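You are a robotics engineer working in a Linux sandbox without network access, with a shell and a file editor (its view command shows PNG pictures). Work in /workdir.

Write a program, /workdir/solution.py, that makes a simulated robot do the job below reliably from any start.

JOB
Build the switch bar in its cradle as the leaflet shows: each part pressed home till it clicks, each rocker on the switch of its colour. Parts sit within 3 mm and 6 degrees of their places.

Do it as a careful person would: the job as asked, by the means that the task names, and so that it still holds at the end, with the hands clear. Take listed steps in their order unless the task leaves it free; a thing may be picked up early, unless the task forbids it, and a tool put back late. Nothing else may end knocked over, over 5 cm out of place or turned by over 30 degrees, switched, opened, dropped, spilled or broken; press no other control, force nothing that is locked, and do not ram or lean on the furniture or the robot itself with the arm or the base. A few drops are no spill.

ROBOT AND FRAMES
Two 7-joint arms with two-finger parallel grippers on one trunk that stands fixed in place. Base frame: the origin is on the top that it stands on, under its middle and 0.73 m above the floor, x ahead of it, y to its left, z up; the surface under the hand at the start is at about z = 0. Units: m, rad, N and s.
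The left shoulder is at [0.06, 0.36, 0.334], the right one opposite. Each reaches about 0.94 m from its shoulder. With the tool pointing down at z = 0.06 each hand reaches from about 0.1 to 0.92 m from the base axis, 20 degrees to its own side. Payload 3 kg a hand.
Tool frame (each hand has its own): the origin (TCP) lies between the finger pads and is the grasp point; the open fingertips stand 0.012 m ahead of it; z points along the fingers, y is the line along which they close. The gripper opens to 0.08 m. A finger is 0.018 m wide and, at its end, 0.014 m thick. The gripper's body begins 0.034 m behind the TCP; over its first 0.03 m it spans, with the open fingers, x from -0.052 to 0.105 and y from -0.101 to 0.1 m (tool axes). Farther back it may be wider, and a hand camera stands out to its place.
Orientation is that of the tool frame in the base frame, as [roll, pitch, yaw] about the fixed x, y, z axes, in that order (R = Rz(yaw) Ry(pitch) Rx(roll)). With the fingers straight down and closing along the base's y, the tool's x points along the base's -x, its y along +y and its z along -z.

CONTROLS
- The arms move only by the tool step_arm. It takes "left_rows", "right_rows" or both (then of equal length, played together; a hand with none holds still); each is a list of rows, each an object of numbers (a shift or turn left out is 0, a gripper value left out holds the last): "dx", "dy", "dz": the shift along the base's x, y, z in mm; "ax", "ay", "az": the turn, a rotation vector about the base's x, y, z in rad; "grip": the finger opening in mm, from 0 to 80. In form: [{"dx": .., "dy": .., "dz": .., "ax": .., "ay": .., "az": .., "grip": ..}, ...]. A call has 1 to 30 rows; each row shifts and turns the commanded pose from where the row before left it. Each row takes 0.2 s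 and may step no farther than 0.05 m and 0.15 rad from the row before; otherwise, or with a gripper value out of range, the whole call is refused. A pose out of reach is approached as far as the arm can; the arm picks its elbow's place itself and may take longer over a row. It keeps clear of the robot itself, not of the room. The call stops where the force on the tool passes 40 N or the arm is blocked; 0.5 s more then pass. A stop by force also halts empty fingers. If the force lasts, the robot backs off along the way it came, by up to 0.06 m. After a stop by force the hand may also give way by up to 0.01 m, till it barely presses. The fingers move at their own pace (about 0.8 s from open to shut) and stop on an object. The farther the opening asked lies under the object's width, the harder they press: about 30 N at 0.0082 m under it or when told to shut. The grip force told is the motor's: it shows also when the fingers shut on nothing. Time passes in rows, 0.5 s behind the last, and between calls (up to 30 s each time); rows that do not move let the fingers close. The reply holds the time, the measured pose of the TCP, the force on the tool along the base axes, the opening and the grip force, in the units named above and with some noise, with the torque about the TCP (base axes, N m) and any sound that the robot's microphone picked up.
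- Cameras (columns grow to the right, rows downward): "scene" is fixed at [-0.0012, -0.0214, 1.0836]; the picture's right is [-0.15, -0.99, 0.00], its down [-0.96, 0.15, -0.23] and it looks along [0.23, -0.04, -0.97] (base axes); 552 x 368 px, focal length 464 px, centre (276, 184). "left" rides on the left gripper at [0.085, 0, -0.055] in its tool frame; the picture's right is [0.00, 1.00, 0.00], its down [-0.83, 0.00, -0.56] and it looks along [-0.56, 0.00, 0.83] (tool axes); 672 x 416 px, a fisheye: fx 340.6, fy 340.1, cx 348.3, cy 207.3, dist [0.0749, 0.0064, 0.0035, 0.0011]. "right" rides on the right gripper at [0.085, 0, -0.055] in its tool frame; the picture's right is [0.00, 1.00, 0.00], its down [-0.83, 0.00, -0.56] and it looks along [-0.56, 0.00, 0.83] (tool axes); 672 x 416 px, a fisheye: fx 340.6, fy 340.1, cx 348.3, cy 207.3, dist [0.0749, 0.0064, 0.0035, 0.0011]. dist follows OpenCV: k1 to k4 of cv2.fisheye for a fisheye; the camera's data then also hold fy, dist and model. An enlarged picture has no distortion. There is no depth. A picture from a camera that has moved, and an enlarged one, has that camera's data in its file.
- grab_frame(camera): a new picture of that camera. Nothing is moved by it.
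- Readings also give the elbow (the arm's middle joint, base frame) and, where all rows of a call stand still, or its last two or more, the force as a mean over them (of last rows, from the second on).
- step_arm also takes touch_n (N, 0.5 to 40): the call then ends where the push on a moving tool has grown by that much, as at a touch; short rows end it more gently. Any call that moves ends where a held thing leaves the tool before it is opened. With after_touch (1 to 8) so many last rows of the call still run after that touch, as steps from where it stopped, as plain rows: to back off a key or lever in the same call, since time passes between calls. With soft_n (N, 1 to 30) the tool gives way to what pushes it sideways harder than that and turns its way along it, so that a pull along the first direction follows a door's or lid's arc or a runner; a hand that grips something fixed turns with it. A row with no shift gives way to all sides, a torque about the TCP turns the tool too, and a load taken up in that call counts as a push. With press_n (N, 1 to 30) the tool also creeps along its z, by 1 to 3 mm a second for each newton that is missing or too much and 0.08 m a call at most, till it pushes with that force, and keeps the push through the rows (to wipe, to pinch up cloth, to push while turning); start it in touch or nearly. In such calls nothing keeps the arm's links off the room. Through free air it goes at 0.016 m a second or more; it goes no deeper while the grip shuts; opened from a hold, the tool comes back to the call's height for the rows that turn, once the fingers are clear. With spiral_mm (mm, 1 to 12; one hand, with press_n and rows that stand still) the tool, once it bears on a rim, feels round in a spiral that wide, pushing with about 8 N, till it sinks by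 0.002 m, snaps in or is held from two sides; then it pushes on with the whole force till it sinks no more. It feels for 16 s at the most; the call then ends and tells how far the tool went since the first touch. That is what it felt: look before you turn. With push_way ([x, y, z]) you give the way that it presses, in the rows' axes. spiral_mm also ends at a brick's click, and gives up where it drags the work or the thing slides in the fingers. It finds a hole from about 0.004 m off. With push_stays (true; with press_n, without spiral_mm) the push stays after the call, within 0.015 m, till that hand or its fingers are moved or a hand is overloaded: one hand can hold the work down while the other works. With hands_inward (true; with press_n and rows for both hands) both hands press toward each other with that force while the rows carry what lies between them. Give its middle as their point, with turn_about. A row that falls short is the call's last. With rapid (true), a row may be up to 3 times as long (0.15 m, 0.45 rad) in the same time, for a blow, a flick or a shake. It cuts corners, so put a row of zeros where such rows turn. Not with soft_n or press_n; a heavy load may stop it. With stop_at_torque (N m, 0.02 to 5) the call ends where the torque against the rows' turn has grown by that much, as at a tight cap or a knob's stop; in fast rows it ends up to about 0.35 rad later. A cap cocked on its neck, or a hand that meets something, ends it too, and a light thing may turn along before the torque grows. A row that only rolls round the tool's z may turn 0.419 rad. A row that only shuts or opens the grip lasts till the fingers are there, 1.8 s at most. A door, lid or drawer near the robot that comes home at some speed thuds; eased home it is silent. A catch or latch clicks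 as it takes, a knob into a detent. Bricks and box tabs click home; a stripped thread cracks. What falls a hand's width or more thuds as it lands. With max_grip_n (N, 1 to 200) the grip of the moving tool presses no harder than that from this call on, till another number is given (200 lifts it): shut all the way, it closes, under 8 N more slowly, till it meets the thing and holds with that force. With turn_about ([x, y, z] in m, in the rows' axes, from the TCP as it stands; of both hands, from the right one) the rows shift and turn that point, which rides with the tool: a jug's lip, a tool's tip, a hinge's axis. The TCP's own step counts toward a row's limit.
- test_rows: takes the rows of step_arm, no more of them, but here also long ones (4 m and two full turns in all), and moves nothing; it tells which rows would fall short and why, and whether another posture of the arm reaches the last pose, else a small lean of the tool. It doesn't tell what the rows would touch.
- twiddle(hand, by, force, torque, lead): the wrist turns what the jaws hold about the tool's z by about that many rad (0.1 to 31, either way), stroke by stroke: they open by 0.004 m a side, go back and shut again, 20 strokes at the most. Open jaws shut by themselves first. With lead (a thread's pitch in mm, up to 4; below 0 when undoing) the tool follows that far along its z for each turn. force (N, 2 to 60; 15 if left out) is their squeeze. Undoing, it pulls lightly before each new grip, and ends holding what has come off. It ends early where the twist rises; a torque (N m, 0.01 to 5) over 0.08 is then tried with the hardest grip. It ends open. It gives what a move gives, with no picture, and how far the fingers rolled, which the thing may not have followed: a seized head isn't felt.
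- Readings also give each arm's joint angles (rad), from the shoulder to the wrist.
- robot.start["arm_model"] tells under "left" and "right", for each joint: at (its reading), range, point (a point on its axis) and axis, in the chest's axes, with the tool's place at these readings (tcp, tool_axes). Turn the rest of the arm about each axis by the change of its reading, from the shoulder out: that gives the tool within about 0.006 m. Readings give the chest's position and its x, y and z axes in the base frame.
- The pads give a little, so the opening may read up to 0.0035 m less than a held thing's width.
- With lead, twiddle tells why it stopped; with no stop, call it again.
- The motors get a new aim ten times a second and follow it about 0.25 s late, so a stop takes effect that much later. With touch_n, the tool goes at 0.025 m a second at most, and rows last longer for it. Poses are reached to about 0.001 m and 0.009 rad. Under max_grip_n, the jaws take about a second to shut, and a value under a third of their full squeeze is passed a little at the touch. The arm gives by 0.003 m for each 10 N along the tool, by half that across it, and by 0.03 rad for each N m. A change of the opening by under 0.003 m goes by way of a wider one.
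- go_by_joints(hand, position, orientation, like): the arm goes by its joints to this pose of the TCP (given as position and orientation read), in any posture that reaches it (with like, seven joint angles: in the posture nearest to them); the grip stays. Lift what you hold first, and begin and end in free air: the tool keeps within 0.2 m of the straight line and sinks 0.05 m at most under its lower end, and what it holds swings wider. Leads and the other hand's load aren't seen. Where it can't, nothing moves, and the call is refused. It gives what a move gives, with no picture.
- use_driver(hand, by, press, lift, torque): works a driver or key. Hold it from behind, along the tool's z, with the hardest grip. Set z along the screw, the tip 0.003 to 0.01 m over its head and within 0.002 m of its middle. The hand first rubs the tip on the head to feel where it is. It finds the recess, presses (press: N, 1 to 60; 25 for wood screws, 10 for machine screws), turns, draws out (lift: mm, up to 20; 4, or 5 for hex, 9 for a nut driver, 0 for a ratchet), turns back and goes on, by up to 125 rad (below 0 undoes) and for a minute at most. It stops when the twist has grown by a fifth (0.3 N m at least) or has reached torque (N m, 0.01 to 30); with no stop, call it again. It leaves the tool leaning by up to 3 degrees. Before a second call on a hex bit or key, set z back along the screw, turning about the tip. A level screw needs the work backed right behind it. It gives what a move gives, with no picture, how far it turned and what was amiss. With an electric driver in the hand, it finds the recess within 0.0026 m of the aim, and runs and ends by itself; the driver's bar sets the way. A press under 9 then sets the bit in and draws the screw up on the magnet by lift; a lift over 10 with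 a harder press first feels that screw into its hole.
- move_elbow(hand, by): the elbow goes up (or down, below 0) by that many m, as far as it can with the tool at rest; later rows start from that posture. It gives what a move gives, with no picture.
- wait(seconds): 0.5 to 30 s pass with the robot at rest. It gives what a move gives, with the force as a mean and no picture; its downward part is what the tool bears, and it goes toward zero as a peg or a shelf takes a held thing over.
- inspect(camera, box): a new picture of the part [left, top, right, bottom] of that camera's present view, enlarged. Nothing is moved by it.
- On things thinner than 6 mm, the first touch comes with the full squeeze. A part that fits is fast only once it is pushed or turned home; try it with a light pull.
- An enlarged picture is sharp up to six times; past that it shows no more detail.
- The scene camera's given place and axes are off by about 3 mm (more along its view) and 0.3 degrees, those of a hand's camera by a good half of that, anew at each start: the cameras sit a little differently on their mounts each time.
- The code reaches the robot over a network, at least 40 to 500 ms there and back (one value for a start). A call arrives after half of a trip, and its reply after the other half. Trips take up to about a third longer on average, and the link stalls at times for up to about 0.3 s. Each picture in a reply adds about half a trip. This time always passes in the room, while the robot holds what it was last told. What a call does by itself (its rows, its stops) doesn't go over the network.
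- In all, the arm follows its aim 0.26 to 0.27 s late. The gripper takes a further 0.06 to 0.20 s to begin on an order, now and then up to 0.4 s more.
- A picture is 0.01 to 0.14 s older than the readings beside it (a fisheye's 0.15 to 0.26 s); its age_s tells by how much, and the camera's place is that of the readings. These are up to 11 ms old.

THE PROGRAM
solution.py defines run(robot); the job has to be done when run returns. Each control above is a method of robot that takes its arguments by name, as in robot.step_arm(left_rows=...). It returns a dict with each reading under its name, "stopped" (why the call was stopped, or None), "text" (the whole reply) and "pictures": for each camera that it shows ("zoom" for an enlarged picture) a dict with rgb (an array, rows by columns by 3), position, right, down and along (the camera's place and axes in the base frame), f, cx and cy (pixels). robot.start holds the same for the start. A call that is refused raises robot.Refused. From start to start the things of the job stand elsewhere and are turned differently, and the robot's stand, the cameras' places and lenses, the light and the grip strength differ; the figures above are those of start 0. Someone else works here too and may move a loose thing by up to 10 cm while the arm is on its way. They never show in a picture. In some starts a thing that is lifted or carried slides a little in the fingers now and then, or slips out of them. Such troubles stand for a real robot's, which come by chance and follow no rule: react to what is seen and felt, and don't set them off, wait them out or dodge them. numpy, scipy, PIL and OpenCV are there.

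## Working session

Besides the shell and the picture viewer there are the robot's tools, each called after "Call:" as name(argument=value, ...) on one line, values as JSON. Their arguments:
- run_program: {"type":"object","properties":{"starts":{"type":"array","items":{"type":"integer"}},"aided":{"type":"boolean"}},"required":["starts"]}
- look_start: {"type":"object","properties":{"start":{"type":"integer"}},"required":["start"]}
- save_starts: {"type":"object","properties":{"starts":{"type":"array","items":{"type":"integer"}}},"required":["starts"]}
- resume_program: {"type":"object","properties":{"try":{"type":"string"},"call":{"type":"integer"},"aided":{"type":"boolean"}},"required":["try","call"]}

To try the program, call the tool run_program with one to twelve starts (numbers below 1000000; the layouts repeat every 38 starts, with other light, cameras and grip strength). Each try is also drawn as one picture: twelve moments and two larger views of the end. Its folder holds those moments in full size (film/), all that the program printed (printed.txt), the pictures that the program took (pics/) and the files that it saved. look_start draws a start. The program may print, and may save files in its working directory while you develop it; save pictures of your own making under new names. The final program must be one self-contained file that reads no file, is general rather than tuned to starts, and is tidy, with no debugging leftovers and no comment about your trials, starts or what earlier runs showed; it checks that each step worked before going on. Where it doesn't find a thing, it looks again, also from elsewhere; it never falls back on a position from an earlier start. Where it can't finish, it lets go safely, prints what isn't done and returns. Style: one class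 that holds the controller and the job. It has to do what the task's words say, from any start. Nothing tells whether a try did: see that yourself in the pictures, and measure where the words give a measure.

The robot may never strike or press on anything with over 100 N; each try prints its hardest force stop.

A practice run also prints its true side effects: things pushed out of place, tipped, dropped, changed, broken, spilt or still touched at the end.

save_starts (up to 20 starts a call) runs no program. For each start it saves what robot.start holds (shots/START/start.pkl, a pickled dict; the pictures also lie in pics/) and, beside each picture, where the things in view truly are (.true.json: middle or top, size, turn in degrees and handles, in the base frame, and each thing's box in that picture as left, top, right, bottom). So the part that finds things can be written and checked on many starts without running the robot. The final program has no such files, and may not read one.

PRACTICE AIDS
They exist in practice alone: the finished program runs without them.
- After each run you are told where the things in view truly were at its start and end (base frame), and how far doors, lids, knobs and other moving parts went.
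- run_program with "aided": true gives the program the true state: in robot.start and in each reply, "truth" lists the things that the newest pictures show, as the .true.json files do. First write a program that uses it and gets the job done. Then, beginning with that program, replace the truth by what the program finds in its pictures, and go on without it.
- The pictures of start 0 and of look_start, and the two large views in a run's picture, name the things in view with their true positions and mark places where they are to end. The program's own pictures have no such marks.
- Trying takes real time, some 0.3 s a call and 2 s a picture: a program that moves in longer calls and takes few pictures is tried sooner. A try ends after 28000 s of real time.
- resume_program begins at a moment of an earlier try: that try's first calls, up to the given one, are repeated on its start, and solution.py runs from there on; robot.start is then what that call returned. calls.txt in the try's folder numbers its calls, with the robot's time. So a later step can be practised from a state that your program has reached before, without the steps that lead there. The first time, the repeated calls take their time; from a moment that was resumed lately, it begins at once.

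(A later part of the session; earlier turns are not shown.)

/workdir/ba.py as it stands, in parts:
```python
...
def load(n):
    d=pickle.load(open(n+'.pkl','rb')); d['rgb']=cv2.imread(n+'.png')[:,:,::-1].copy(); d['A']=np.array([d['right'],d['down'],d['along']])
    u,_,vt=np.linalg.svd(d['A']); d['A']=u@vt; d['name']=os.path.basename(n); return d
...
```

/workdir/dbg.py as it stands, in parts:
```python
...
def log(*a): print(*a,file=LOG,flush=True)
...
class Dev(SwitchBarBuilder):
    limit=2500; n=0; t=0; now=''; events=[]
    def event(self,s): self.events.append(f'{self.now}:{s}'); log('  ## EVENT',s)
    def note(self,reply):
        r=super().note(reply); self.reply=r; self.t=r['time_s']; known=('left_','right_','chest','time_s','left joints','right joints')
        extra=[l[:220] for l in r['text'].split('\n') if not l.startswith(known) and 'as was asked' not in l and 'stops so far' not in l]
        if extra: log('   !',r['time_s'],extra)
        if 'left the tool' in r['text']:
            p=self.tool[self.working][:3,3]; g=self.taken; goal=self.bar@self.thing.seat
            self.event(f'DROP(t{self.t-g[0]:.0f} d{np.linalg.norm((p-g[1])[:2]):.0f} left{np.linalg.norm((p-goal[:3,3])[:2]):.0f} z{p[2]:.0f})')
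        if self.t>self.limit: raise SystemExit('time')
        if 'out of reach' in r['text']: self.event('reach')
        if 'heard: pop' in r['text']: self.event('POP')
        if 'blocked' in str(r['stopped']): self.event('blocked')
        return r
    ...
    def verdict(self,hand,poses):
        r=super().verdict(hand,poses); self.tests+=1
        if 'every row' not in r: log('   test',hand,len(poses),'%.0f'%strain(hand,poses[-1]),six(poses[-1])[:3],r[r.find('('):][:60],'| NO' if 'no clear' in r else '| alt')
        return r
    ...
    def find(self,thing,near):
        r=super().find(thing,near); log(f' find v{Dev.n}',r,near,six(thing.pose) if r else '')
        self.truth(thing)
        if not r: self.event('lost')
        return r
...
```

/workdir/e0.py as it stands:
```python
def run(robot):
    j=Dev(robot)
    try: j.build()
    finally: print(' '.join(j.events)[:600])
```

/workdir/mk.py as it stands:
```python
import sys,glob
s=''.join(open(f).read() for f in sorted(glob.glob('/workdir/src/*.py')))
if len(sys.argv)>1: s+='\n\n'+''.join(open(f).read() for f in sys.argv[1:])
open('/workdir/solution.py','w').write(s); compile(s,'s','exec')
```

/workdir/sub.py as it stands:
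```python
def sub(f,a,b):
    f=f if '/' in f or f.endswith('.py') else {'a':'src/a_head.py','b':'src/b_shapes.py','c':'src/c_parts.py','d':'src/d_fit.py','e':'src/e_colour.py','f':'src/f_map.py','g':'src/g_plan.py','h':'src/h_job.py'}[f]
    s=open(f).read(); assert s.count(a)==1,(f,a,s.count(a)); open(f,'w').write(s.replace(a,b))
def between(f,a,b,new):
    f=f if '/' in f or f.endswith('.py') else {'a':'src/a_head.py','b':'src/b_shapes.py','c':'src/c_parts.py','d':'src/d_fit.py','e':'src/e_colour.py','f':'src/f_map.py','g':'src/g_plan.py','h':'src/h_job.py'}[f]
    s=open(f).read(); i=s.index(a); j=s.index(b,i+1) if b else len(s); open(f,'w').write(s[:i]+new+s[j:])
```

View /workdir/runs/045_start76/film.png

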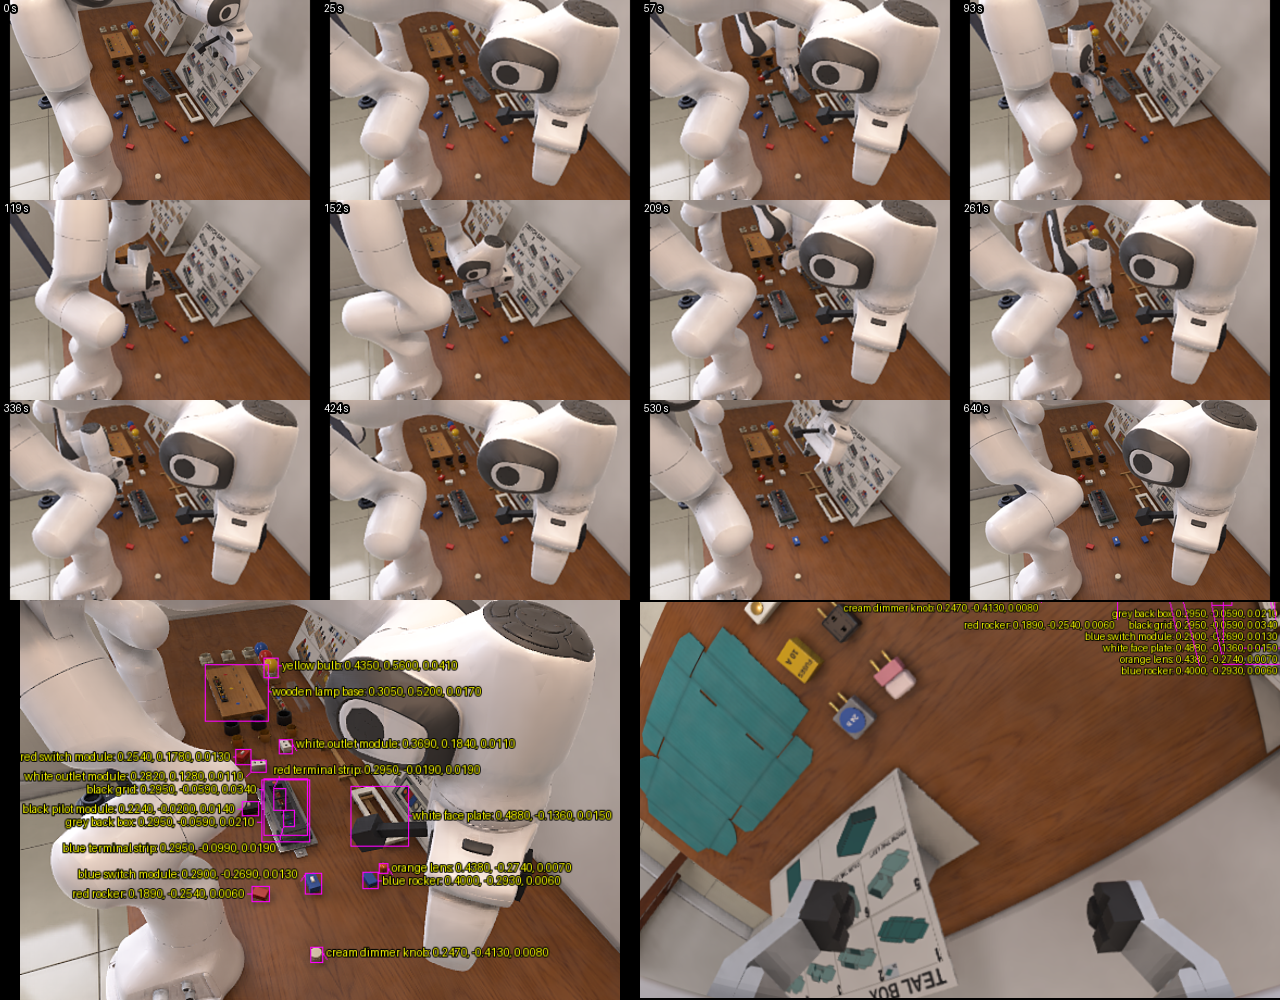

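```bash
cd /workdir; cp solution.py sol_045.py; python mk.py dbg.py e0.py; ls runs/045_start76/pics | wc -l;  ls runs/045_start76/pics | head; awk '{print $4}' runs/045_start78/calls.txt | sort | uniq -c; grep -vn test_rows runs/045_start78/calls.txt | tail -60 | cut -d: -f2 | tr '\n' ';'
```

```text
144
000_left.json
000_left.png
000_right.json
000_right.png
000_scene.json
000_scene.png
007_zoom.json
007_zoom.png
011_zoom.json
011_zoom.png
      1 go_by_joints
     59 inspect
      4 move_elbow
    173 step_arm
   6316 test_rows
      1 wait
218 394.6 s step_arm;219 398.9 s step_arm;220 400.4 s step_arm;221 401.6 s step_arm;222 403.1 s step_arm;223 405.4 s step_arm;224 406.9 s step_arm;225 407.0 s inspect;227 412.9 s step_arm;228 413.1 s inspect;229 414.8 s step_arm;230 418.5 s step_arm;231 419.8 s step_arm;232 419.9 s inspect;233 421.9 s step_arm;235 426.9 s step_arm;236 427.1 s inspect;237 429.2 s step_arm;238 433.4 s step_arm;239 434.9 s step_arm;240 436.2 s step_arm;241 437.7 s step_arm;242 440.0 s step_arm;243 441.4 s step_arm;244 441.6 s inspect;246 448.0 s step_arm;247 448.2 s inspect;248 450.2 s step_arm;249 453.9 s step_arm;250 455.3 s step_arm;251 455.5 s inspect;252 457.5 s step_arm;254 462.9 s step_arm;255 463.1 s inspect;256 465.0 s step_arm;257 469.2 s step_arm;258 470.7 s step_arm;259 472.0 s step_arm;260 473.5 s step_arm;261 475.8 s step_arm;262 477.2 s step_arm;263 477.4 s inspect;265 480.6 s step_arm;266 480.8 s inspect;267 484.1 s step_arm;268 487.8 s step_arm;269 489.7 s step_arm;270 489.8 s inspect;271 491.8 s step_arm;273 494.6 s step_arm;274 494.8 s inspect;275 496.6 s step_arm;276 500.9 s step_arm;277 502.4 s step_arm;278 503.7 s step_arm;279 505.4 s step_arm;280 507.6 s step_arm;281 509.1 s step_arm;282 509.3 s inspect;284 518.6 s step_arm;
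```

View /workdir/runs/045_start78/film.png

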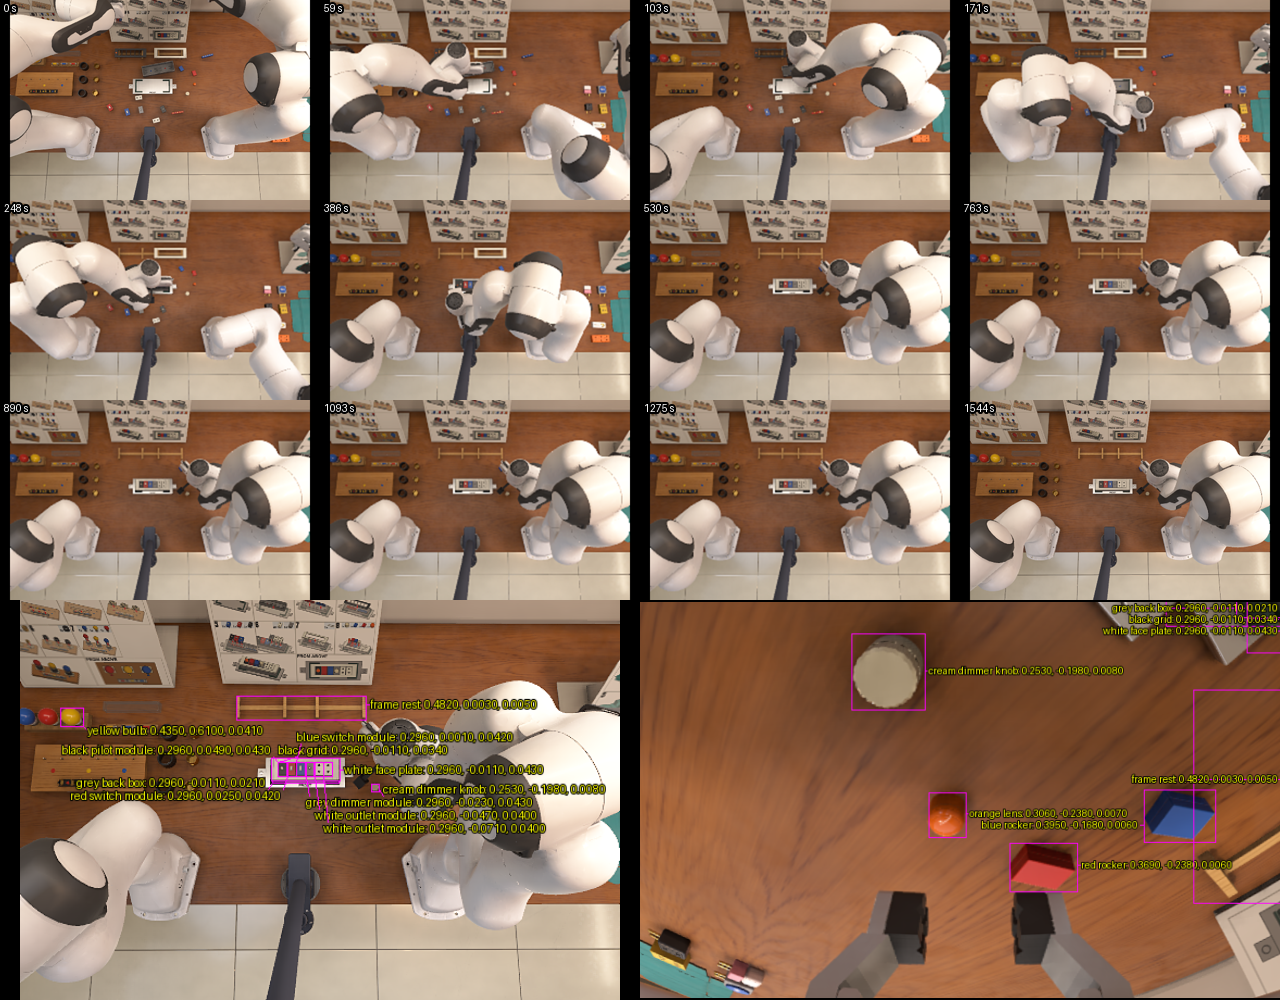

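```bash
cd /workdir; sed -n 278,292p runs/045_start78/calls.txt; cat > solution.py <<'E'
def run(robot):
    print(robot.start['text'])
    for rows in ([{'dz':5}],[{'dz':50}],[{'dz':200}],[{'dx':30}],[{'dy':30}],[{'dy':-30}],[{'az':.2}],[{'az':-.2}],[{}]):
        try: print(rows, robot.test_rows(right_rows=rows)['text'][:400])
        except robot.Refused as e: print(rows,'refused',e)
E
```

```text
278 503.7 s step_arm
279 505.4 s step_arm
280 507.6 s step_arm
281 509.1 s step_arm
282 509.3 s inspect
283 511.1 s test_rows
284 518.6 s step_arm
285 521.3 s test_rows
286 521.5 s test_rows
287 521.7 s test_rows
288 521.8 s test_rows
289 522.0 s test_rows
290 522.1 s test_rows
291 522.3 s test_rows
292 522.5 s test_rows
```

Call:
resume_program(try="runs/045_start78", call=284, aided=true)

```text
start 78: the program ran to its end; ended at 544 s after 9 calls; force stops 0; side effects: none; picture: runs/046_start78/film.png
truly, at the start (base frame, m): grey back box middle [0.39, -0.04, 0.013], turned 101.0 degrees; red terminal strip middle [0.151, -0.143, 0.008], turned 98.0 degrees; blue terminal strip middle [0.468, -0.314, 0.008], turned 105.0 degrees; black grid middle [0.482, 0.113, 0.015], turned -90.0 degrees; black pilot module middle [0.168, -0.066, 0.014], turned 116.0 degrees; red switch module middle [0.177, 0.215, 0.013], turned 122.0 degrees; blue switch module middle [0.153, 0.123, 0.013], turned -72.0 degrees; grey dimmer module middle [0.165, 0.051, 0.014], turned -77.0 degrees; white outlet module middle [0.23, 0.064, 0.011], turned 8.0 degrees; white outlet module middle [0.109, -0.03, 0.011], turned -165.0 degrees; white face plate middle [0.482, -0.107, 0.015], turned -90.0 degrees; orange lens middle [0.306, -0.238, 0.007], turned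 -131.0 degrees; red rocker middle [0.369, -0.238, 0.006], turned 108.0 degrees; blue rocker middle [0.395, -0.168, 0.006], turned 118.0 degrees; cream dimmer knob middle [0.253, -0.198, 0.008], turned -137.0 degrees; switch bar leaflet middle [0.647, 0.013, 0.133], turned -90.0 degrees
truly, at the end (base frame, m): grey back box middle [0.483, -0.056, 0.032], turned -95.0 degrees; blue terminal strip middle [0.48, -0.096, 0.03], turned 85.0 degrees; black grid middle [0.483, -0.056, 0.045], turned -94.0 degrees; black pilot module middle [0.488, 0.003, 0.054], turned 85.0 degrees; red switch module middle [0.485, -0.021, 0.053], turned 85.0 degrees; blue switch module middle [0.484, -0.044, 0.053], turned -95.0 degrees; grey dimmer module middle [0.482, -0.068, 0.054], turned -94.0 degrees; white outlet module middle [0.48, -0.093, 0.056], turned -94.0 degrees; white outlet module middle [0.11, -0.052, 0.011], turned -166.0 degrees; white face plate middle [0.482, -0.108, 0.015], turned -90.0 degrees; orange lens middle [0.306, -0.238, 0.007], turned -131.0 degrees; red rocker middle [0.369, -0.238, 0.006], turned 108.0 degrees; blue rocker middle [0.395, -0.168, 0.006], turned 118.0 degrees; cream dimmer knob middle [0.253, -0.198, 0.008], turned -137.0 degrees; frame rest middle [0.482, 0.002, 0.005], turned -90.0 degrees; yellow bulb middle [0.435, 0.61, 0.041], turned -90.0 degrees
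time_s: 542.1
left_position: [0.3317, 0.6005, 0.3598]
left_orientation: [-3.14, -0.002, -2.44]
left_wrist_force: [-0.3, -0.3, -0.5]
left_wrist_torque: [0.01, -0.03, 0.01]
left_width: 0.0799
left_finger_force: 0.1
left_joint angles: [-0.726, -0.6, 0.002, 2.573, 0.002, 1.171, -0.024]
left_elbow: [-0.0204, 0.2852, 0.6381]
right_position: [0.3068, -0.2358, 0.0999]
right_orientation: [3.137, 0.141, 2.185]
right_wrist_force: [-0.6, -0.3, 0.0]
right_wrist_torque: [-0.07, 0.01, -0.02]
right_width: 0.0277
right_finger_force: 0.1
right_joint angles: [-0.552, -0.855, 1.602, 2.991, 1.361, 0.744, 0.681]
right_elbow: [-0.1016, -0.1679, 0.5365]
right joints allow a turn about the tool's z of: [1.396, -4.363]
chest position: [-0.0001, -0.0001, 0.334]
chest axes: [[1.0, 0.0, 0.0], [0.0, 1.0, 0.0], [0.0, 0.0, 1.0]]
[{'dz': 5}] every row is in reach
[{'dz': 50}] every row is in reach
[{'dz': 200}] every row is in reach
[{'dx': 30}] every row is in reach
[{'dy': 30}] every row is in reach
[{'dy': -30}] every row is in reach
[{'az': 0.2}] every row is in reach
[{'az': -0.2}] every row is in reach
[{}] every row is in reach
```

```bash
cd /workdir; python - <<'E'
from sub import *
sub('dbg.py',"r=super().verdict(hand,poses); self.tests+=1\n","r=super().verdict(hand,poses); self.tests+=1; Dev.total+=1\n        if Dev.total>1500: raise SystemExit('tests')\n")
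sub('dbg.py',"limit=2500; n=0;","total=0; limit=2500; n=0;")
sub('dbg.py',"r[r.find('('):][:60]","r[:160]")
sub('dbg.py',"if 'out of reach' in r['text']: self.event('reach')","if 'out of reach' in r['text']: self.event('reach'); log(r['text'])")
sub('dbg.py',"if 'blocked' in str(r['stopped']): self.event('blocked')","if 'blocked' in str(r['stopped']) or '40' in str(r['stopped']): self.event('blocked'); log(r['text'])")
E
python mk.py dbg.py e0.py; cat runs/045_start78/pics/282_zoom.json; ls runs/045_start78/film; cat runs/045_start78/printed.txt
```

```text
00_0s.png
01_59s.png
02_103s.png
03_171s.png
04_248s.png
05_386s.png
06_530s.png
07_763s.png
08_890s.png
09_1093s.png
10_1275s.png
11_1544s.png
Not fitted: lens, red rocker, blue rocker, knobcat: runs/045_start78/pics/282_zoom.json: No such file or directory
```

Call:
run_program(starts=[76,78,79], aided=true)

```text
start 76: the program ran to its end; ended at 779 s after 424 calls; force stops 0; side effects: none; picture: runs/047_start76/film.png
truly, at the start (base frame, m): grey back box middle [0.393, 0.032, 0.013], turned -80.0 degrees; red terminal strip middle [0.371, -0.211, 0.008], turned -70.0 degrees; blue terminal strip middle [0.191, -0.174, 0.008], turned 65.0 degrees; black grid middle [0.487, 0.084, 0.015], turned -90.0 degrees; black pilot module middle [0.224, -0.02, 0.014], turned 85.0 degrees; red switch module middle [0.254, 0.178, 0.013], turned 136.0 degrees; blue switch module middle [0.182, -0.078, 0.013], turned 119.0 degrees; grey dimmer module middle [0.214, 0.031, 0.014], turned 85.0 degrees; white outlet module middle [0.282, 0.128, 0.011], turned -100.0 degrees; white outlet module middle [0.369, 0.184, 0.011], turned -178.0 degrees; white face plate middle [0.488, -0.136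, 0.015], turned -90.0 degrees; orange lens middle [0.438, -0.274, 0.007], turned 105.0 degrees; red rocker middle [0.189, -0.254, 0.006], turned 51.0 degrees; blue rocker middle [0.4, -0.293, 0.006], turned 4.0 degrees; cream dimmer knob middle [0.247, -0.413, 0.008], turned 60.0 degrees; switch bar leaflet middle [0.636, -0.06, 0.133], turned -90.0 degrees
truly, at the end (base frame, m): grey back box middle [0.295, -0.06, 0.021], turned -90.0 degrees; black grid middle [0.295, -0.06, 0.034], turned -90.0 degrees; black pilot module middle [0.295, 0.0, 0.043], turned -90.0 degrees; red switch module middle [0.295, -0.024, 0.042], turned 90.0 degrees; blue switch module middle [0.295, -0.048, 0.042], turned 90.0 degrees; grey dimmer module middle [0.295, -0.072, 0.043], turned 90.0 degrees; white outlet module middle [0.295, -0.096, 0.04], turned -91.0 degrees; white outlet module middle [0.295, -0.12, 0.04], turned -90.0 degrees; white face plate middle [0.295, -0.06, 0.043], turned -90.0 degrees; orange lens middle [0.295, 0.0, 0.057], turned -150.0 degrees; red rocker middle [0.295, -0.024, 0.056], turned 90.0 degrees; blue rocker middle [0.295, -0.048, 0.056], turned 90.0 degrees; cream dimmer knob middle [0.295, -0.072, 0.058], turned 119.0 degrees; yellow bulb middle [0.435, 0.56, 0.041], turned -90.0 degrees; wooden lamp base middle [0.305, 0.52, 0.017], turned -90.0 degrees; nightlight middle [0.268, -0.679, 0.01], turned -93.0 degrees
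The switch bar is built.
back box:miss back box:gone pilot:reloc blue switch:slid1 second outlet:DROP(t6 d173 left142 z72)

start 78: the program ran to its end; ended at 678 s after 374 calls; force stops 0; side effects: none; picture: runs/047_start78/film.png
truly, at the start (base frame, m): grey back box middle [0.39, -0.04, 0.013], turned 101.0 degrees; red terminal strip middle [0.151, -0.143, 0.008], turned 98.0 degrees; blue terminal strip middle [0.468, -0.314, 0.008], turned 105.0 degrees; black grid middle [0.482, 0.113, 0.015], turned -90.0 degrees; black pilot module middle [0.168, -0.066, 0.014], turned 116.0 degrees; red switch module middle [0.177, 0.215, 0.013], turned 122.0 degrees; blue switch module middle [0.153, 0.123, 0.013], turned -72.0 degrees; grey dimmer module middle [0.165, 0.051, 0.014], turned -77.0 degrees; white outlet module middle [0.23, 0.064, 0.011], turned 8.0 degrees; white outlet module middle [0.109, -0.03, 0.011], turned -165.0 degrees; white face plate middle [0.482, -0.107, 0.015], turned -90.0 degrees; orange lens middle [0.306, -0.238, 0.007], turned -131.0 degrees; red rocker middle [0.369, -0.238, 0.006], turned 108.0 degrees; blue rocker middle [0.395, -0.168, 0.006], turned 118.0 degrees; cream dimmer knob middle [0.253, -0.198, 0.008], turned -137.0 degrees; switch bar leaflet middle [0.647, 0.013, 0.133], turned -90.0 degrees
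truly, at the end (base frame, m): grey back box middle [0.295, -0.009, 0.021], turned -90.0 degrees; blue terminal strip middle [0.295, -0.049, 0.019], turned 90.0 degrees; black grid middle [0.295, -0.009, 0.034], turned -90.0 degrees; black pilot module middle [0.296, 0.05, 0.043], turned 90.0 degrees; red switch module middle [0.296, 0.026, 0.042], turned 90.0 degrees; blue switch module middle [0.296, 0.002, 0.042], turned -90.0 degrees; grey dimmer module middle [0.295, -0.021, 0.043], turned -90.0 degrees; white outlet module middle [0.296, -0.045, 0.04], turned 90.0 degrees; white outlet module middle [0.295, -0.069, 0.04], turned 90.0 degrees; white face plate middle [0.295, -0.009, 0.043], turned -90.0 degrees; orange lens middle [0.296, 0.05, 0.057], turned 19.0 degrees; red rocker middle [0.296, 0.026, 0.056], turned 90.0 degrees; blue rocker middle [0.296, 0.002, 0.056], turned 90.0 degrees; cream dimmer knob middle [0.295, -0.022, 0.058], turned -47.0 degrees; yellow bulb middle [0.435, 0.61, 0.041], turned -90.0 degrees; wooden lamp base middle [0.305, 0.57, 0.017], turned -90.0 degrees
The switch bar is built.
red strip:reach red switch:reach red switch:reach red switch:joints red switch:JOINTS? lens:joints lens:JOINTS? red rocker:joints

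start 79: the program ran to its end; ended at 705 s after 398 calls; force stops 2, the hardest at 40 N; side effects: none; picture: runs/047_start79/film.png
truly, at the start (base frame, m): grey back box middle [0.386, -0.082, 0.013], turned 94.0 degrees; red terminal strip middle [0.39, -0.378, 0.008], turned -129.0 degrees; blue terminal strip middle [0.402, -0.261, 0.008], turned 32.0 degrees; black grid middle [0.489, 0.016, 0.015], turned -92.0 degrees; red switch module middle [0.268, 0.066, 0.013], turned -62.0 degrees; blue switch module middle [0.304, 0.133, 0.013], turned -163.0 degrees; white outlet module middle [0.544, 0.162, 0.011], turned -109.0 degrees; white outlet module middle [0.351, 0.061, 0.011], turned 112.0 degrees; white face plate middle [0.482, -0.204, 0.015], turned -92.0 degrees; orange lens middle [0.194, -0.209, 0.007], turned 37.0 degrees; red rocker middle [0.169, -0.092, 0.006], turned 54.0 degrees; blue rocker middle [0.158, -0.142, 0.006], turned 126.0 degrees; cream dimmer knob middle [0.332, -0.455, 0.008], turned 128.0 degrees; switch bar leaflet middle [0.64, -0.091, 0.133], turned -89.0 degrees; frame rest middle [0.485, -0.094, 0.005], turned -92.0 degrees; test board leaflet middle [0.636, 0.47, 0.133], turned -90.0 degrees
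truly, at the end (base frame, m): grey back box middle [0.296, -0.11, 0.021], turned -90.0 degrees; blue terminal strip middle [0.296, -0.15, 0.019], turned -90.0 degrees; black grid middle [0.296, -0.11, 0.034], turned -90.0 degrees; black pilot module middle [0.296, -0.05, 0.043], turned 90.0 degrees; red switch module middle [0.296, -0.074, 0.042], turned -90.0 degrees; blue switch module middle [0.296, -0.098, 0.042], turned 89.0 degrees; grey dimmer module middle [0.296, -0.122, 0.043], turned 90.0 degrees; white outlet module middle [0.295, -0.17, 0.04], turned -90.0 degrees; white outlet module middle [0.296, -0.146, 0.04], turned 89.0 degrees; white face plate middle [0.296, -0.11, 0.043], turned -90.0 degrees; orange lens middle [0.296, -0.05, 0.057], turned 82.0 degrees; red rocker middle [0.296, -0.074, 0.056], turned 89.0 degrees; blue rocker middle [0.296, -0.098, 0.056], turned 90.0 degrees; cream dimmer knob middle [0.296, -0.122, 0.058], turned -82.0 degrees; yellow bulb middle [0.435, 0.51, 0.041], turned -90.0 degrees; bulb stand middle [0.435, 0.57, 0.01], turned -90.0 degrees
The switch bar is built.
blue strip:blocked blue strip:blocked blue switch:miss blue switch:gone second outlet:reloc
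```

```bash
cd /workdir; sed -n '/== lens/,/== red rocker/p' runs/047_start78/log.txt | cut -c1-260 | head -50; echo ------; sed -n '/== blue strip/,/== grid/p' runs/047_start79/log.txt | cut -c1-260 | grep -v "^left_\|^chest" | head -80
```

```text
== lens t 499.8
 plan t=499.8 right seats=True cost 2 strain 2 pitch 0 roll 0 w16 open 28 at [ 306.2 -238.     0. ] tests 0 cpu 2
   test right 16 2 [ 306.2 -238.    13.7] right hand would fall short: row 14, 15, 16 (row 14: joint 4, 7 at its end (1 is at the shoulder); short by 0.006 m and 0.052 rad; another posture of the arm re | alt
   test right 18 2 [ 306.2 -238.    13.7] right hand would fall short: row 15, 16, 17, 18 (row 15: joint 4, 7 at its end (1 is at the shoulder); short by 0.006 m and 0.052 rad; another posture of the ar | alt
  ## EVENT joints
   q [0.478, -0.457, -0.016, 2.517, -0.007, 1.084, -2.779]
   test right 13 2 [ 306.2 -238.    13.7] right hand would fall short: row 11, 12, 13 (row 11: the arm would meet the robot's body; short by 0.006 m and 0.017 rad; another posture of the arm reaches the | alt
   test right 15 2 [ 306.2 -238.    13.7] right hand would fall short: row 12, 13, 15 (row 12: the arm would meet the robot's body; short by 0.006 m and 0.017 rad; another posture of the arm reaches the | alt
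  ## EVENT JOINTS?
   q [0.478, -0.457, -0.016, 2.517, -0.007, 1.084, -2.779]
 plan t=508.9 right seats=True cost 2 strain 2 pitch 0 roll 0 w16 open 28 at [ 306.2 -238.     0. ] tests 0 cpu 2
 hover v59 True [-0.4  0.3  0.   0.   0.  -0. ]
 take True w 14.2 [-1.   0.3  1.4 -0.1  0.  -0.3]
 grip v60 [ 0.8  0.  -1.4  0.1 -0.   0. ] bias [ 0.5 -0.  -0.3  0.  -0.7 -0. ] agree 0.98
 slid v61 [-0.5 -0.   0.4 -0.   1.3  0. ] w 14.2
    {'touch_n': 5} 3 True [ 0.4 -0.8 14.7  0.  -0.1 -0.1] F [0.1, 0.1, 0.2] 
   ! 545.6 ['heard: snap']
    {'touch_n': 7} 20 False [-0.2  0.5  0.   0.1 -0.2 -0. ] F [-0.5, 0.4, 2.0] click
    {'press_n': 13} 4 True [-0.2  0.7 -0.2  0.1 -0.1 -0. ] F [-1.5, -0.4, 11.3] click
    open [ 0.3 -0.5 -0.1] F [-0.2, -0.1, 5.4] w 25.8
 home True
 bar v62 [0.76, 0.77, -0.08] 0.91
== red rocker t 553.6
------
== blue strip t 168.2
 plan t=168.2 right seats=True cost 1 strain 0 pitch 8 roll 0 w9 open 21 at [ 402.1 -260.8    0. ] tests 0 cpu 0
 hover v23 True [-1.  -0.4  0.   0.   0.   0. ]
 take True w 8.1 [-0.4  0.2  0.7  0.2  0.  -0.1]
 grip v24 [ 0.1 -0.2 -0.7 -0.2 -0.   0.3] bias [ 1.3  0.  -0.9 -0.1  0.5  0.1] agree 0.87
 slid v25 [-0.6 -0.   0.4  0.1 -0.7  0.1] w 8.1
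    {'touch_n': 5} 4 True [ 0.9 -0.  16.3  0.2 -0.1 -0.4] F [0.6, 0.3, -0.3] 
   ! 191.6 ['heard: snap']
    {'touch_n': 10} 20 False [ 0.3  0.4 -0.4  0.3 -0.2 -0.3] F [-4.1, 1.1, 19.8] click
   ! 192.6 ['stopped in row 3 (right hand): the force on the tool passed its limit at 40 N (the readings are from after the stop); the commanded pose is now the measured one']
  ## EVENT blocked
time_s: 192.6
right_position: [0.2949, -0.1502, 0.0284]
right_orientation: [3.138, -0.148, 1.56]
right_wrist_force: [-0.4, -0.6, 0.0]
right_mean force: [0.7, 0.22, 9.21]
right_wrist_torque: [0.02, -0.05, -0.02]
right_width: 0.0081
right_finger_force: 36.8
right_joint angles: [0.014, 0.403, 0.843, 2.862, 1.065, -0.227, 1.316]
right_elbow: [0.2309, -0.2962, 0.6044]
right joints allow a turn about the tool's z of: [1.222, -6.283]
stops so far: 1, the hardest at 40 N
stopped in row 3 (right hand): the force on the tool passed its limit at 40 N (the readings are from after the stop); the commanded pose is now the measured one
    {'press_n': 13} 4 False [ 0.   0.7 -0.5  0.3 -0.2 -0.3] F [-0.4, -0.6, 0.0] click
   ! 193.8 ['stopped in row 3 (right hand): the force on the tool passed its limit at 40 N (the readings are from after the stop); the commanded pose is now the measured one']
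  ## EVENT blocked
time_s: 193.8
right_position: [0.2955, -0.1502, 0.0289]
right_orientation: [3.131, -0.148, 1.566]
right_wrist_force: [1.3, 1.6, 2.3]
right_mean force: [-0.86, -0.33, 8.81]
right_wrist_torque: [-0.19, 0.07, -0.03]
right_width: 0.0081
right_finger_force: 37.0
right_joint angles: [0.012, 0.407, 0.846, 2.862, 1.061, -0.236, 1.316]
right_elbow: [0.2309, -0.2962, 0.6044]
right joints allow a turn about the tool's z of: [1.222, -6.283]
stops so far: 2, the hardest at 40 N
stopped in row 3 (right hand): the force on the tool passed its limit at 40 N (the readings are from after the stop); the commanded pose is now the measured one
    open [ 0.1  0.  -0.8] F [0.3, -0.2, 0.2] w 16.0
 home True
 bar v26 [0.31, 0.6, 0.06] 0.91
== grid t 199.3
```

```bash
cd /workdir; ls runs/045_start76/pics | grep png | tr '\n' ' '; ls runs/045_start78/pics | grep png | tr '\n' ' '; cat runs/045_start76/pics/007_zoom.json; sed -n '/== pilot/,/== red switch/p' runs/047_start76/log.txt | cut -c1-200 | grep -v "^   test"
```

```text
000_left.png 000_right.png 000_scene.png 007_zoom.png 011_zoom.png 014_zoom.png 018_zoom.png 024_zoom.png 028_zoom.png 033_zoom.png 037_zoom.png 040_zoom.png 044_zoom.png 052_zoom.png 055_zoom.png 059_zoom.png 062_zoom.png 067_zoom.png 072_zoom.png 077_zoom.png 086_zoom.png 090_zoom.png 094_zoom.png 098_zoom.png 101_zoom.png 105_zoom.png 108_zoom.png 112_zoom.png 117_zoom.png 121_zoom.png 130_zoom.png 141_zoom.png 145_zoom.png 150_zoom.png 159_zoom.png 162_zoom.png 167_zoom.png 171_zoom.png 180_zoom.png 188_zoom.png 194_zoom.png 200_zoom.png 203_zoom.png 206_zoom.png 209_zoom.png 217_zoom.png 224_zoom.png 227_zoom.png 231_zoom.png 234_zoom.png 243_zoom.png 255_zoom.png 258_zoom.png 266_zoom.png 269_zoom.png 273_zoom.png 277_zoom.png 281_zoom.png 289_zoom.png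 296_zoom.png 317_zoom.png 323_zoom.png 326_zoom.png 330_zoom.png 333_zoom.png 341_zoom.png 344_zoom.png 347_zoom.png 351_zoom.png 354_zoom.png 357_zoom.png 361_zoom.png 000_left.png 000_right.png 000_scene.png 007_zoom.png 011_zoom.png 014_zoom.png 018_zoom.png 024_zoom.png 028_zoom.png 033_zoom.png 037_zoom.png 040_zoom.png 044_zoom.png 053_zoom.png 057_zoom.png 060_zoom.png 064_zoom.png 069_zoom.png 074_zoom.png 080_zoom.png 090_zoom.png 102_zoom.png 107_zoom.png 111_zoom.png 120_zoom.png 124_zoom.png 128_zoom.png 133_zoom.png 142_zoom.png 145_zoom.png 150_zoom.png 154_zoom.png 163_zoom.png 166_zoom.png 171_zoom.png 175_zoom.png 184_zoom.png 198_zoom.png 203_zoom.png 207_zoom.png 212_zoom.png 222_zoom.png 225_zoom.png 229_zoom.png 233_zoom.png 242_zoom.png 245_zoom.png 250_zoom.png 254_zoom.png 263_zoom.png 266_zoom.png 270_zoom.png 274_zoom.png 283_zoom.png 286_zoom.png 291_zoom.png 295_zoom.png 303_zoom.png 307_zoom.png 311_zoom.png 315_zoom.png 324_zoom.png {"position": [0.439, -0.3601, 0.4198], "right": [0.0002, 1.0, 0.0009], "down": [0.9948, -0.0004, 0.1022], "along": [0.1022, 0.0009, -0.9948], "f": 603.6, "cx": 336.5, "cy": 336.7, "age_s": 0.247}== pilot t 303.4
 plan t=303.4 left seats=False cost 16 strain 0 pitch 0 roll 0 w22 open 34 at [224.2 -20.    0. ] tests 0 cpu 1
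  ## EVENT reloc
 hover v38 True [ 0.4 -0.1 -0.   0.   0.   0.5]
 take True w 21.0 [ 0.3 -0.4  1.9 -0.1  0.  -0. ]
 plan t=339.3 left seats=True cost 0 strain 0 pitch 0 roll 0 w36 open 48 at [410.   89.8   0. ] tests 0 cpu 0
 hover v39 True [-0.2  0.6  0.   0.   0.  -0.1]
 take True w 34.9 [ 0.5 -0.5  0.5 -0.2  0.  -0.1]
 grip v40 [-0.6 -0.1 -0.5  0.2  0.  -0. ] bias [ 0.3 -0.  -0.3 -0.   0.9 -0. ] agree 0.93
 slid v41 [-0.1 -0.   0.  -0.   0.8 -0. ] w 34.9
    {'touch_n': 5} 3 True [ 0.6  0.2 15.8  0.1  0.   0.3] F [0.1, 0.1, -0.4] 
   ! 361.1 ['heard: snap']
    {'touch_n': 16} 20 False [-0.1  0.3  0.1  0.   0.1  0.3] F [-0.8, -0.2, 2.2] click
    {'press_n': 13} 4 True [ 0.2  0.4 -0.   0.1  0.   0.3] F [0.5, 2.3, 10.8] click
    open [-1.   0.5 -1.4] F [0.1, -0.4, 2.0] w 46.0
 home True
 bar v42 [0.09, 0.31, -0.15] 0.88
== red switch t 368.8
```

```bash
cd /workdir; cat > cs.py <<'E'
import sys,glob,cv2,numpy as np,os
fs=sorted(glob.glob(sys.argv[1]+'/pics/*_zoom.png')); a,b=int(sys.argv[2]),int(sys.argv[3]); S=int(sys.argv[4]) if len(sys.argv)>4 else 250; W=1750//S
ims=[]
for f in fs:
    n=int(os.path.basename(f)[:3])
    if a<=n<=b:
        im=cv2.resize(((cv2.imread(f)/255.)**.7*255).astype(np.uint8),(S,S),interpolation=cv2.INTER_AREA); cv2.putText(im,str(n),(4,16),0,.55,(0,255,255),2); ims.append(im)
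while len(ims)%W: ims.append(ims[0]*0)
cv2.imwrite('v/a.png',np.vstack([np.hstack(ims[i:i+W]) for i in range(0,len(ims),W)]))
E
python cs.py runs/045_start76 130 400
```

```text
(no output)
```

View /workdir/v/a.png

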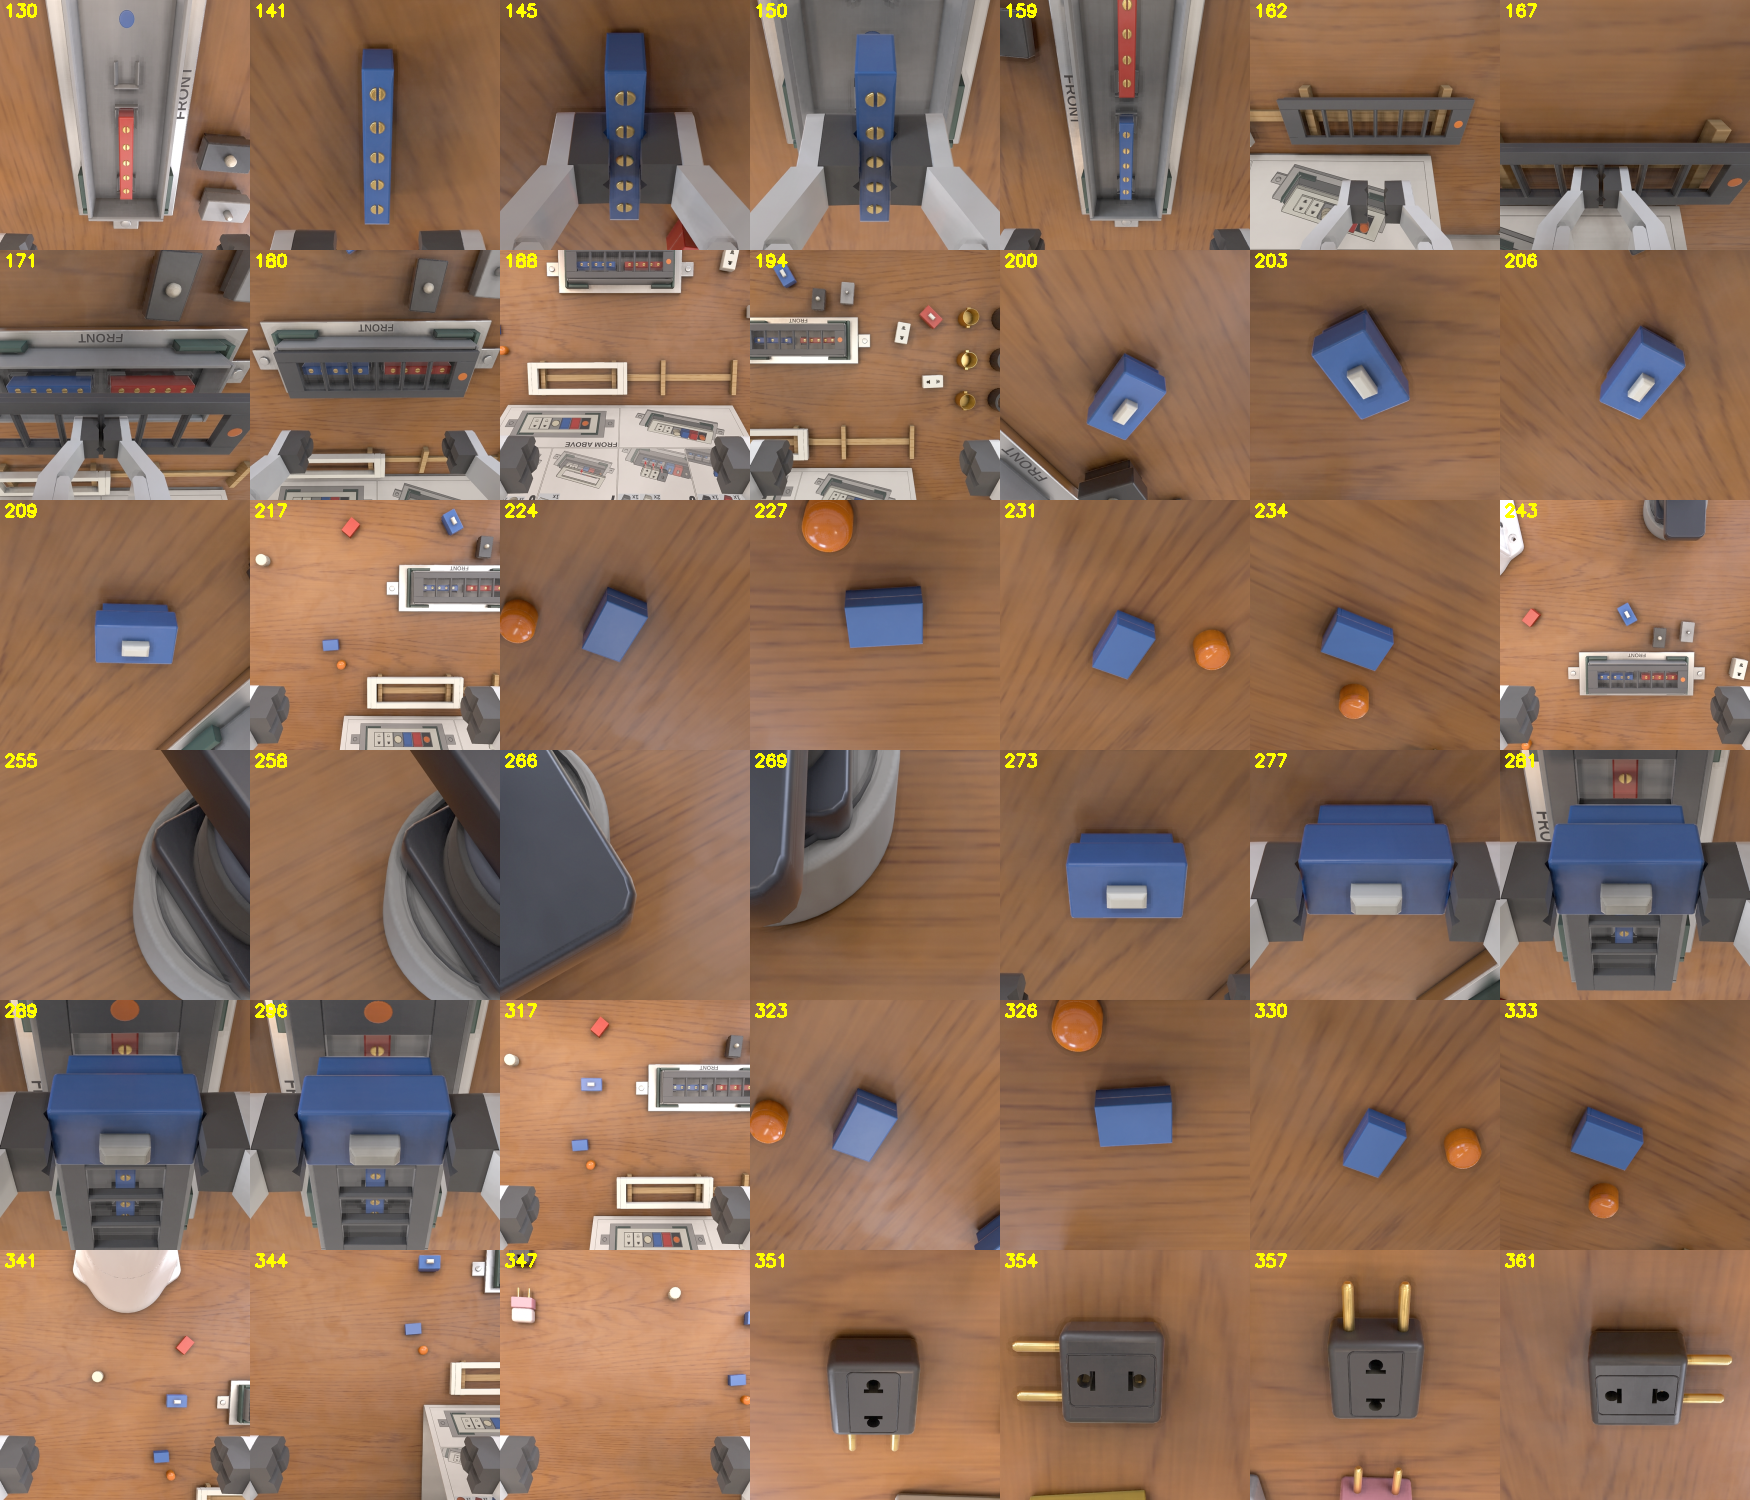

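```bash
cd /workdir; cat dev.py; ls runs/0{29,31,32,34,43,47}*/state_back_box.pkl | wc -l; python - <<'E'
import pickle
d=pickle.load(open('/workdir/runs/047_start76/v001.pkl','rb')); print(d.keys())
E
```

```text
import sys,glob,pickle,os,importlib
def build(parts=None,out='/workdir/core.py'):
    s=''.join(open(f).read() for f in sorted(glob.glob('/workdir/src/*.py')) if parts is None or os.path.basename(f)[0] in parts)
    open(out+str(os.getpid()),'w').write(s); os.replace(out+str(os.getpid()),out)
build(out='/workdir/core.py')
from core import *
np.set_printoptions(suppress=True,precision=2,linewidth=200)
MOUNT0=np.eye(4); MOUNT0[:3,:3]=np.array([[0,1,0],[-.8271,0,-.562],[-.562,0,.8271]]).T; MOUNT0[:3,3]=[85,0,-55]
u,_,vt=np.linalg.svd(MOUNT0[:3,:3]); MOUNT0[:3,:3]=u@vt
def nudge(c): return frame(*c[:3])@turn(c[3:6])
CAL={'right':nudge(np.r_[-0.41,0.23,3.07,-np.array([0.93,2.2,3.15])/1000]),'left':nudge(np.r_[0.53,-0.93,0.01,-np.array([3.9,0.1,4.1])/1000])}
def loadv(n,cal=None,width=80):
    d=pickle.load(open(n+'.pkl','rb')); rgb=cv2.imread(n+'.png')[:,:,::-1].copy(); T=np.eye(4); T[:3,3]=d['tool'][0]*1000; T[:3,:3]=d['tool'][1]
    t=d.get('truth'); t=t['things'] if isinstance(t,dict) else t
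    v=Record(gripper=gripper(width,.8),rgb=rgb,log=np.log(cv2.GaussianBlur(rgb.astype(np.float32),(0,0),.7)+8),tool=T,camera=T@MOUNT0@(np.eye(4) if cal is None else CAL[cal]),focal=d['f'],centre=np.array([d['cx']-.5,d['cy']-.5]),width=width,truth=t,name=n); v.free=unhidden(v); return v
def draw(v,body,pose,others=(),size=None,crop=True):
    f=nearest_edges(v,body,pose,.4,others); S=2; im=cv2.resize(((v.rgb/255.)**.7*255).astype(np.uint8),None,fx=S,fy=S,interpolation=cv2.INTER_CUBIC)
    if f:
        for p,t,m in zip(f.pixels,f.target,f.merit):
            a=tuple(np.rint((p+.5)*S-.5).astype(int).tolist()); b=tuple(np.rint((t+.5)*S-.5).astype(int).tolist())
            cv2.line(im,a,b,(255,0,255)); cv2.circle(im,a,2,(0,255,0) if m>.25 else (255,255,0),-1)
        if crop:
            c=(f.pixels.min(0)+f.pixels.max(0))/2*S; r=(np.ptp(f.pixels,axis=0).max()/2*1.15+8)*S; im=cv2.getRectSubPix(im,(int(2*r),int(2*r)),tuple(c.tolist()))
    return cv2.resize(im,(size,size),interpolation=cv2.INTER_AREA) if size else im
def save(ims,cols,out='/workdir/v/a.png'):
    ims=list(ims)+[ims[0]*0]*(-len(ims)%cols); cv2.imwrite(out,np.vstack([np.hstack(ims[i:i+cols]) for i in range(0,len(ims),cols)])[:,:,::-1])
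def dims(make,d0,sets,free=None,iters=4):
    """sets: list of (views,pose); fits named sizes and planar poses"""
    from scipy.optimize import least_squares
    names=list(free or d0); d=dict(d0); poses=[p for _,p in sets]
    for reach in (1.2,.8,.5,.4,.4)[-iters-1:]:
        b=make(**d); P=[[(v,nearest_edges(v,b,p,reach)) for v in vs] for (vs,_),p in zip(sets,poses)]
        base=[[f.points-b.edges[f.index,:3] for v,f in q] for q in P]
        def res(x):
            bb=make(**{**d,**dict(zip(names,x))}); o=[]
            if len(bb.edges)!=len(b.edges): bb=b
            for k,q in enumerate(P):
                y=x[len(names)+3*k:][:3]; T=poses[k]@frame(y[0],y[1],0,y[2]/50)
                for (v,f),off in zip(q,base[k]):
                    pts=bb.edges[f.index,:3]+off*((bb.edges[f.index,12]+1e-9)/(b.edges[f.index,12]+1e-9))[:,None]
                    o.append(((project(v,apply(T,pts))-f.target)*f.across).sum(1)/f.scale*f.merit*f.weight**.5)
            return np.concatenate(o+[(x[:len(names)]-[d0[n] for n in names])*.05])
        r=least_squares(res,np.r_[[d[n] for n in names],np.zeros(3*len(sets))],loss='cauchy',f_scale=.1,diff_step=None,max_nfev=12)
        d.update(zip(names,r.x)); poses=[p@frame(y[0],y[1],0,y[2]/50) for p,y in zip(poses,r.x[len(names):].reshape(-1,3))]
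    print({k:round(float(v),2) for k,v in d.items()},[np.r_[p[:2,3],heading(p)/DEG] for p in poses]); return d,poses
def lv(run,n,mount=None):
    d=pickle.load(open(f'{run}/v{n:03d}.pkl','rb')); v=Record(**d); v.rgb=cv2.imdecode(d['jpg'],1); v.log=np.log(cv2.GaussianBlur(v.rgb.astype(np.float32),(0,0),.7)+8); v.gripper=gripper(v.width,.8)
    if mount is not None: v.camera=v.tool@mount
    v.free=unhidden(v)
    if v.cast is not None: v.maps=colour_maps(v,v.cast)
    return v
def R(s): return sorted(glob.glob(f'/workdir/runs/*_start{s}'))[-1]
41
dict_keys(['jpg', 'hand', 'tool', 'camera', 'focal', 'centre', 'width', 'cast', 'parts', 'bar', 'cradle', 'now', 'by'])ls: cannot access 'runs/029*/state_back_box.pkl': No such file or directory
```

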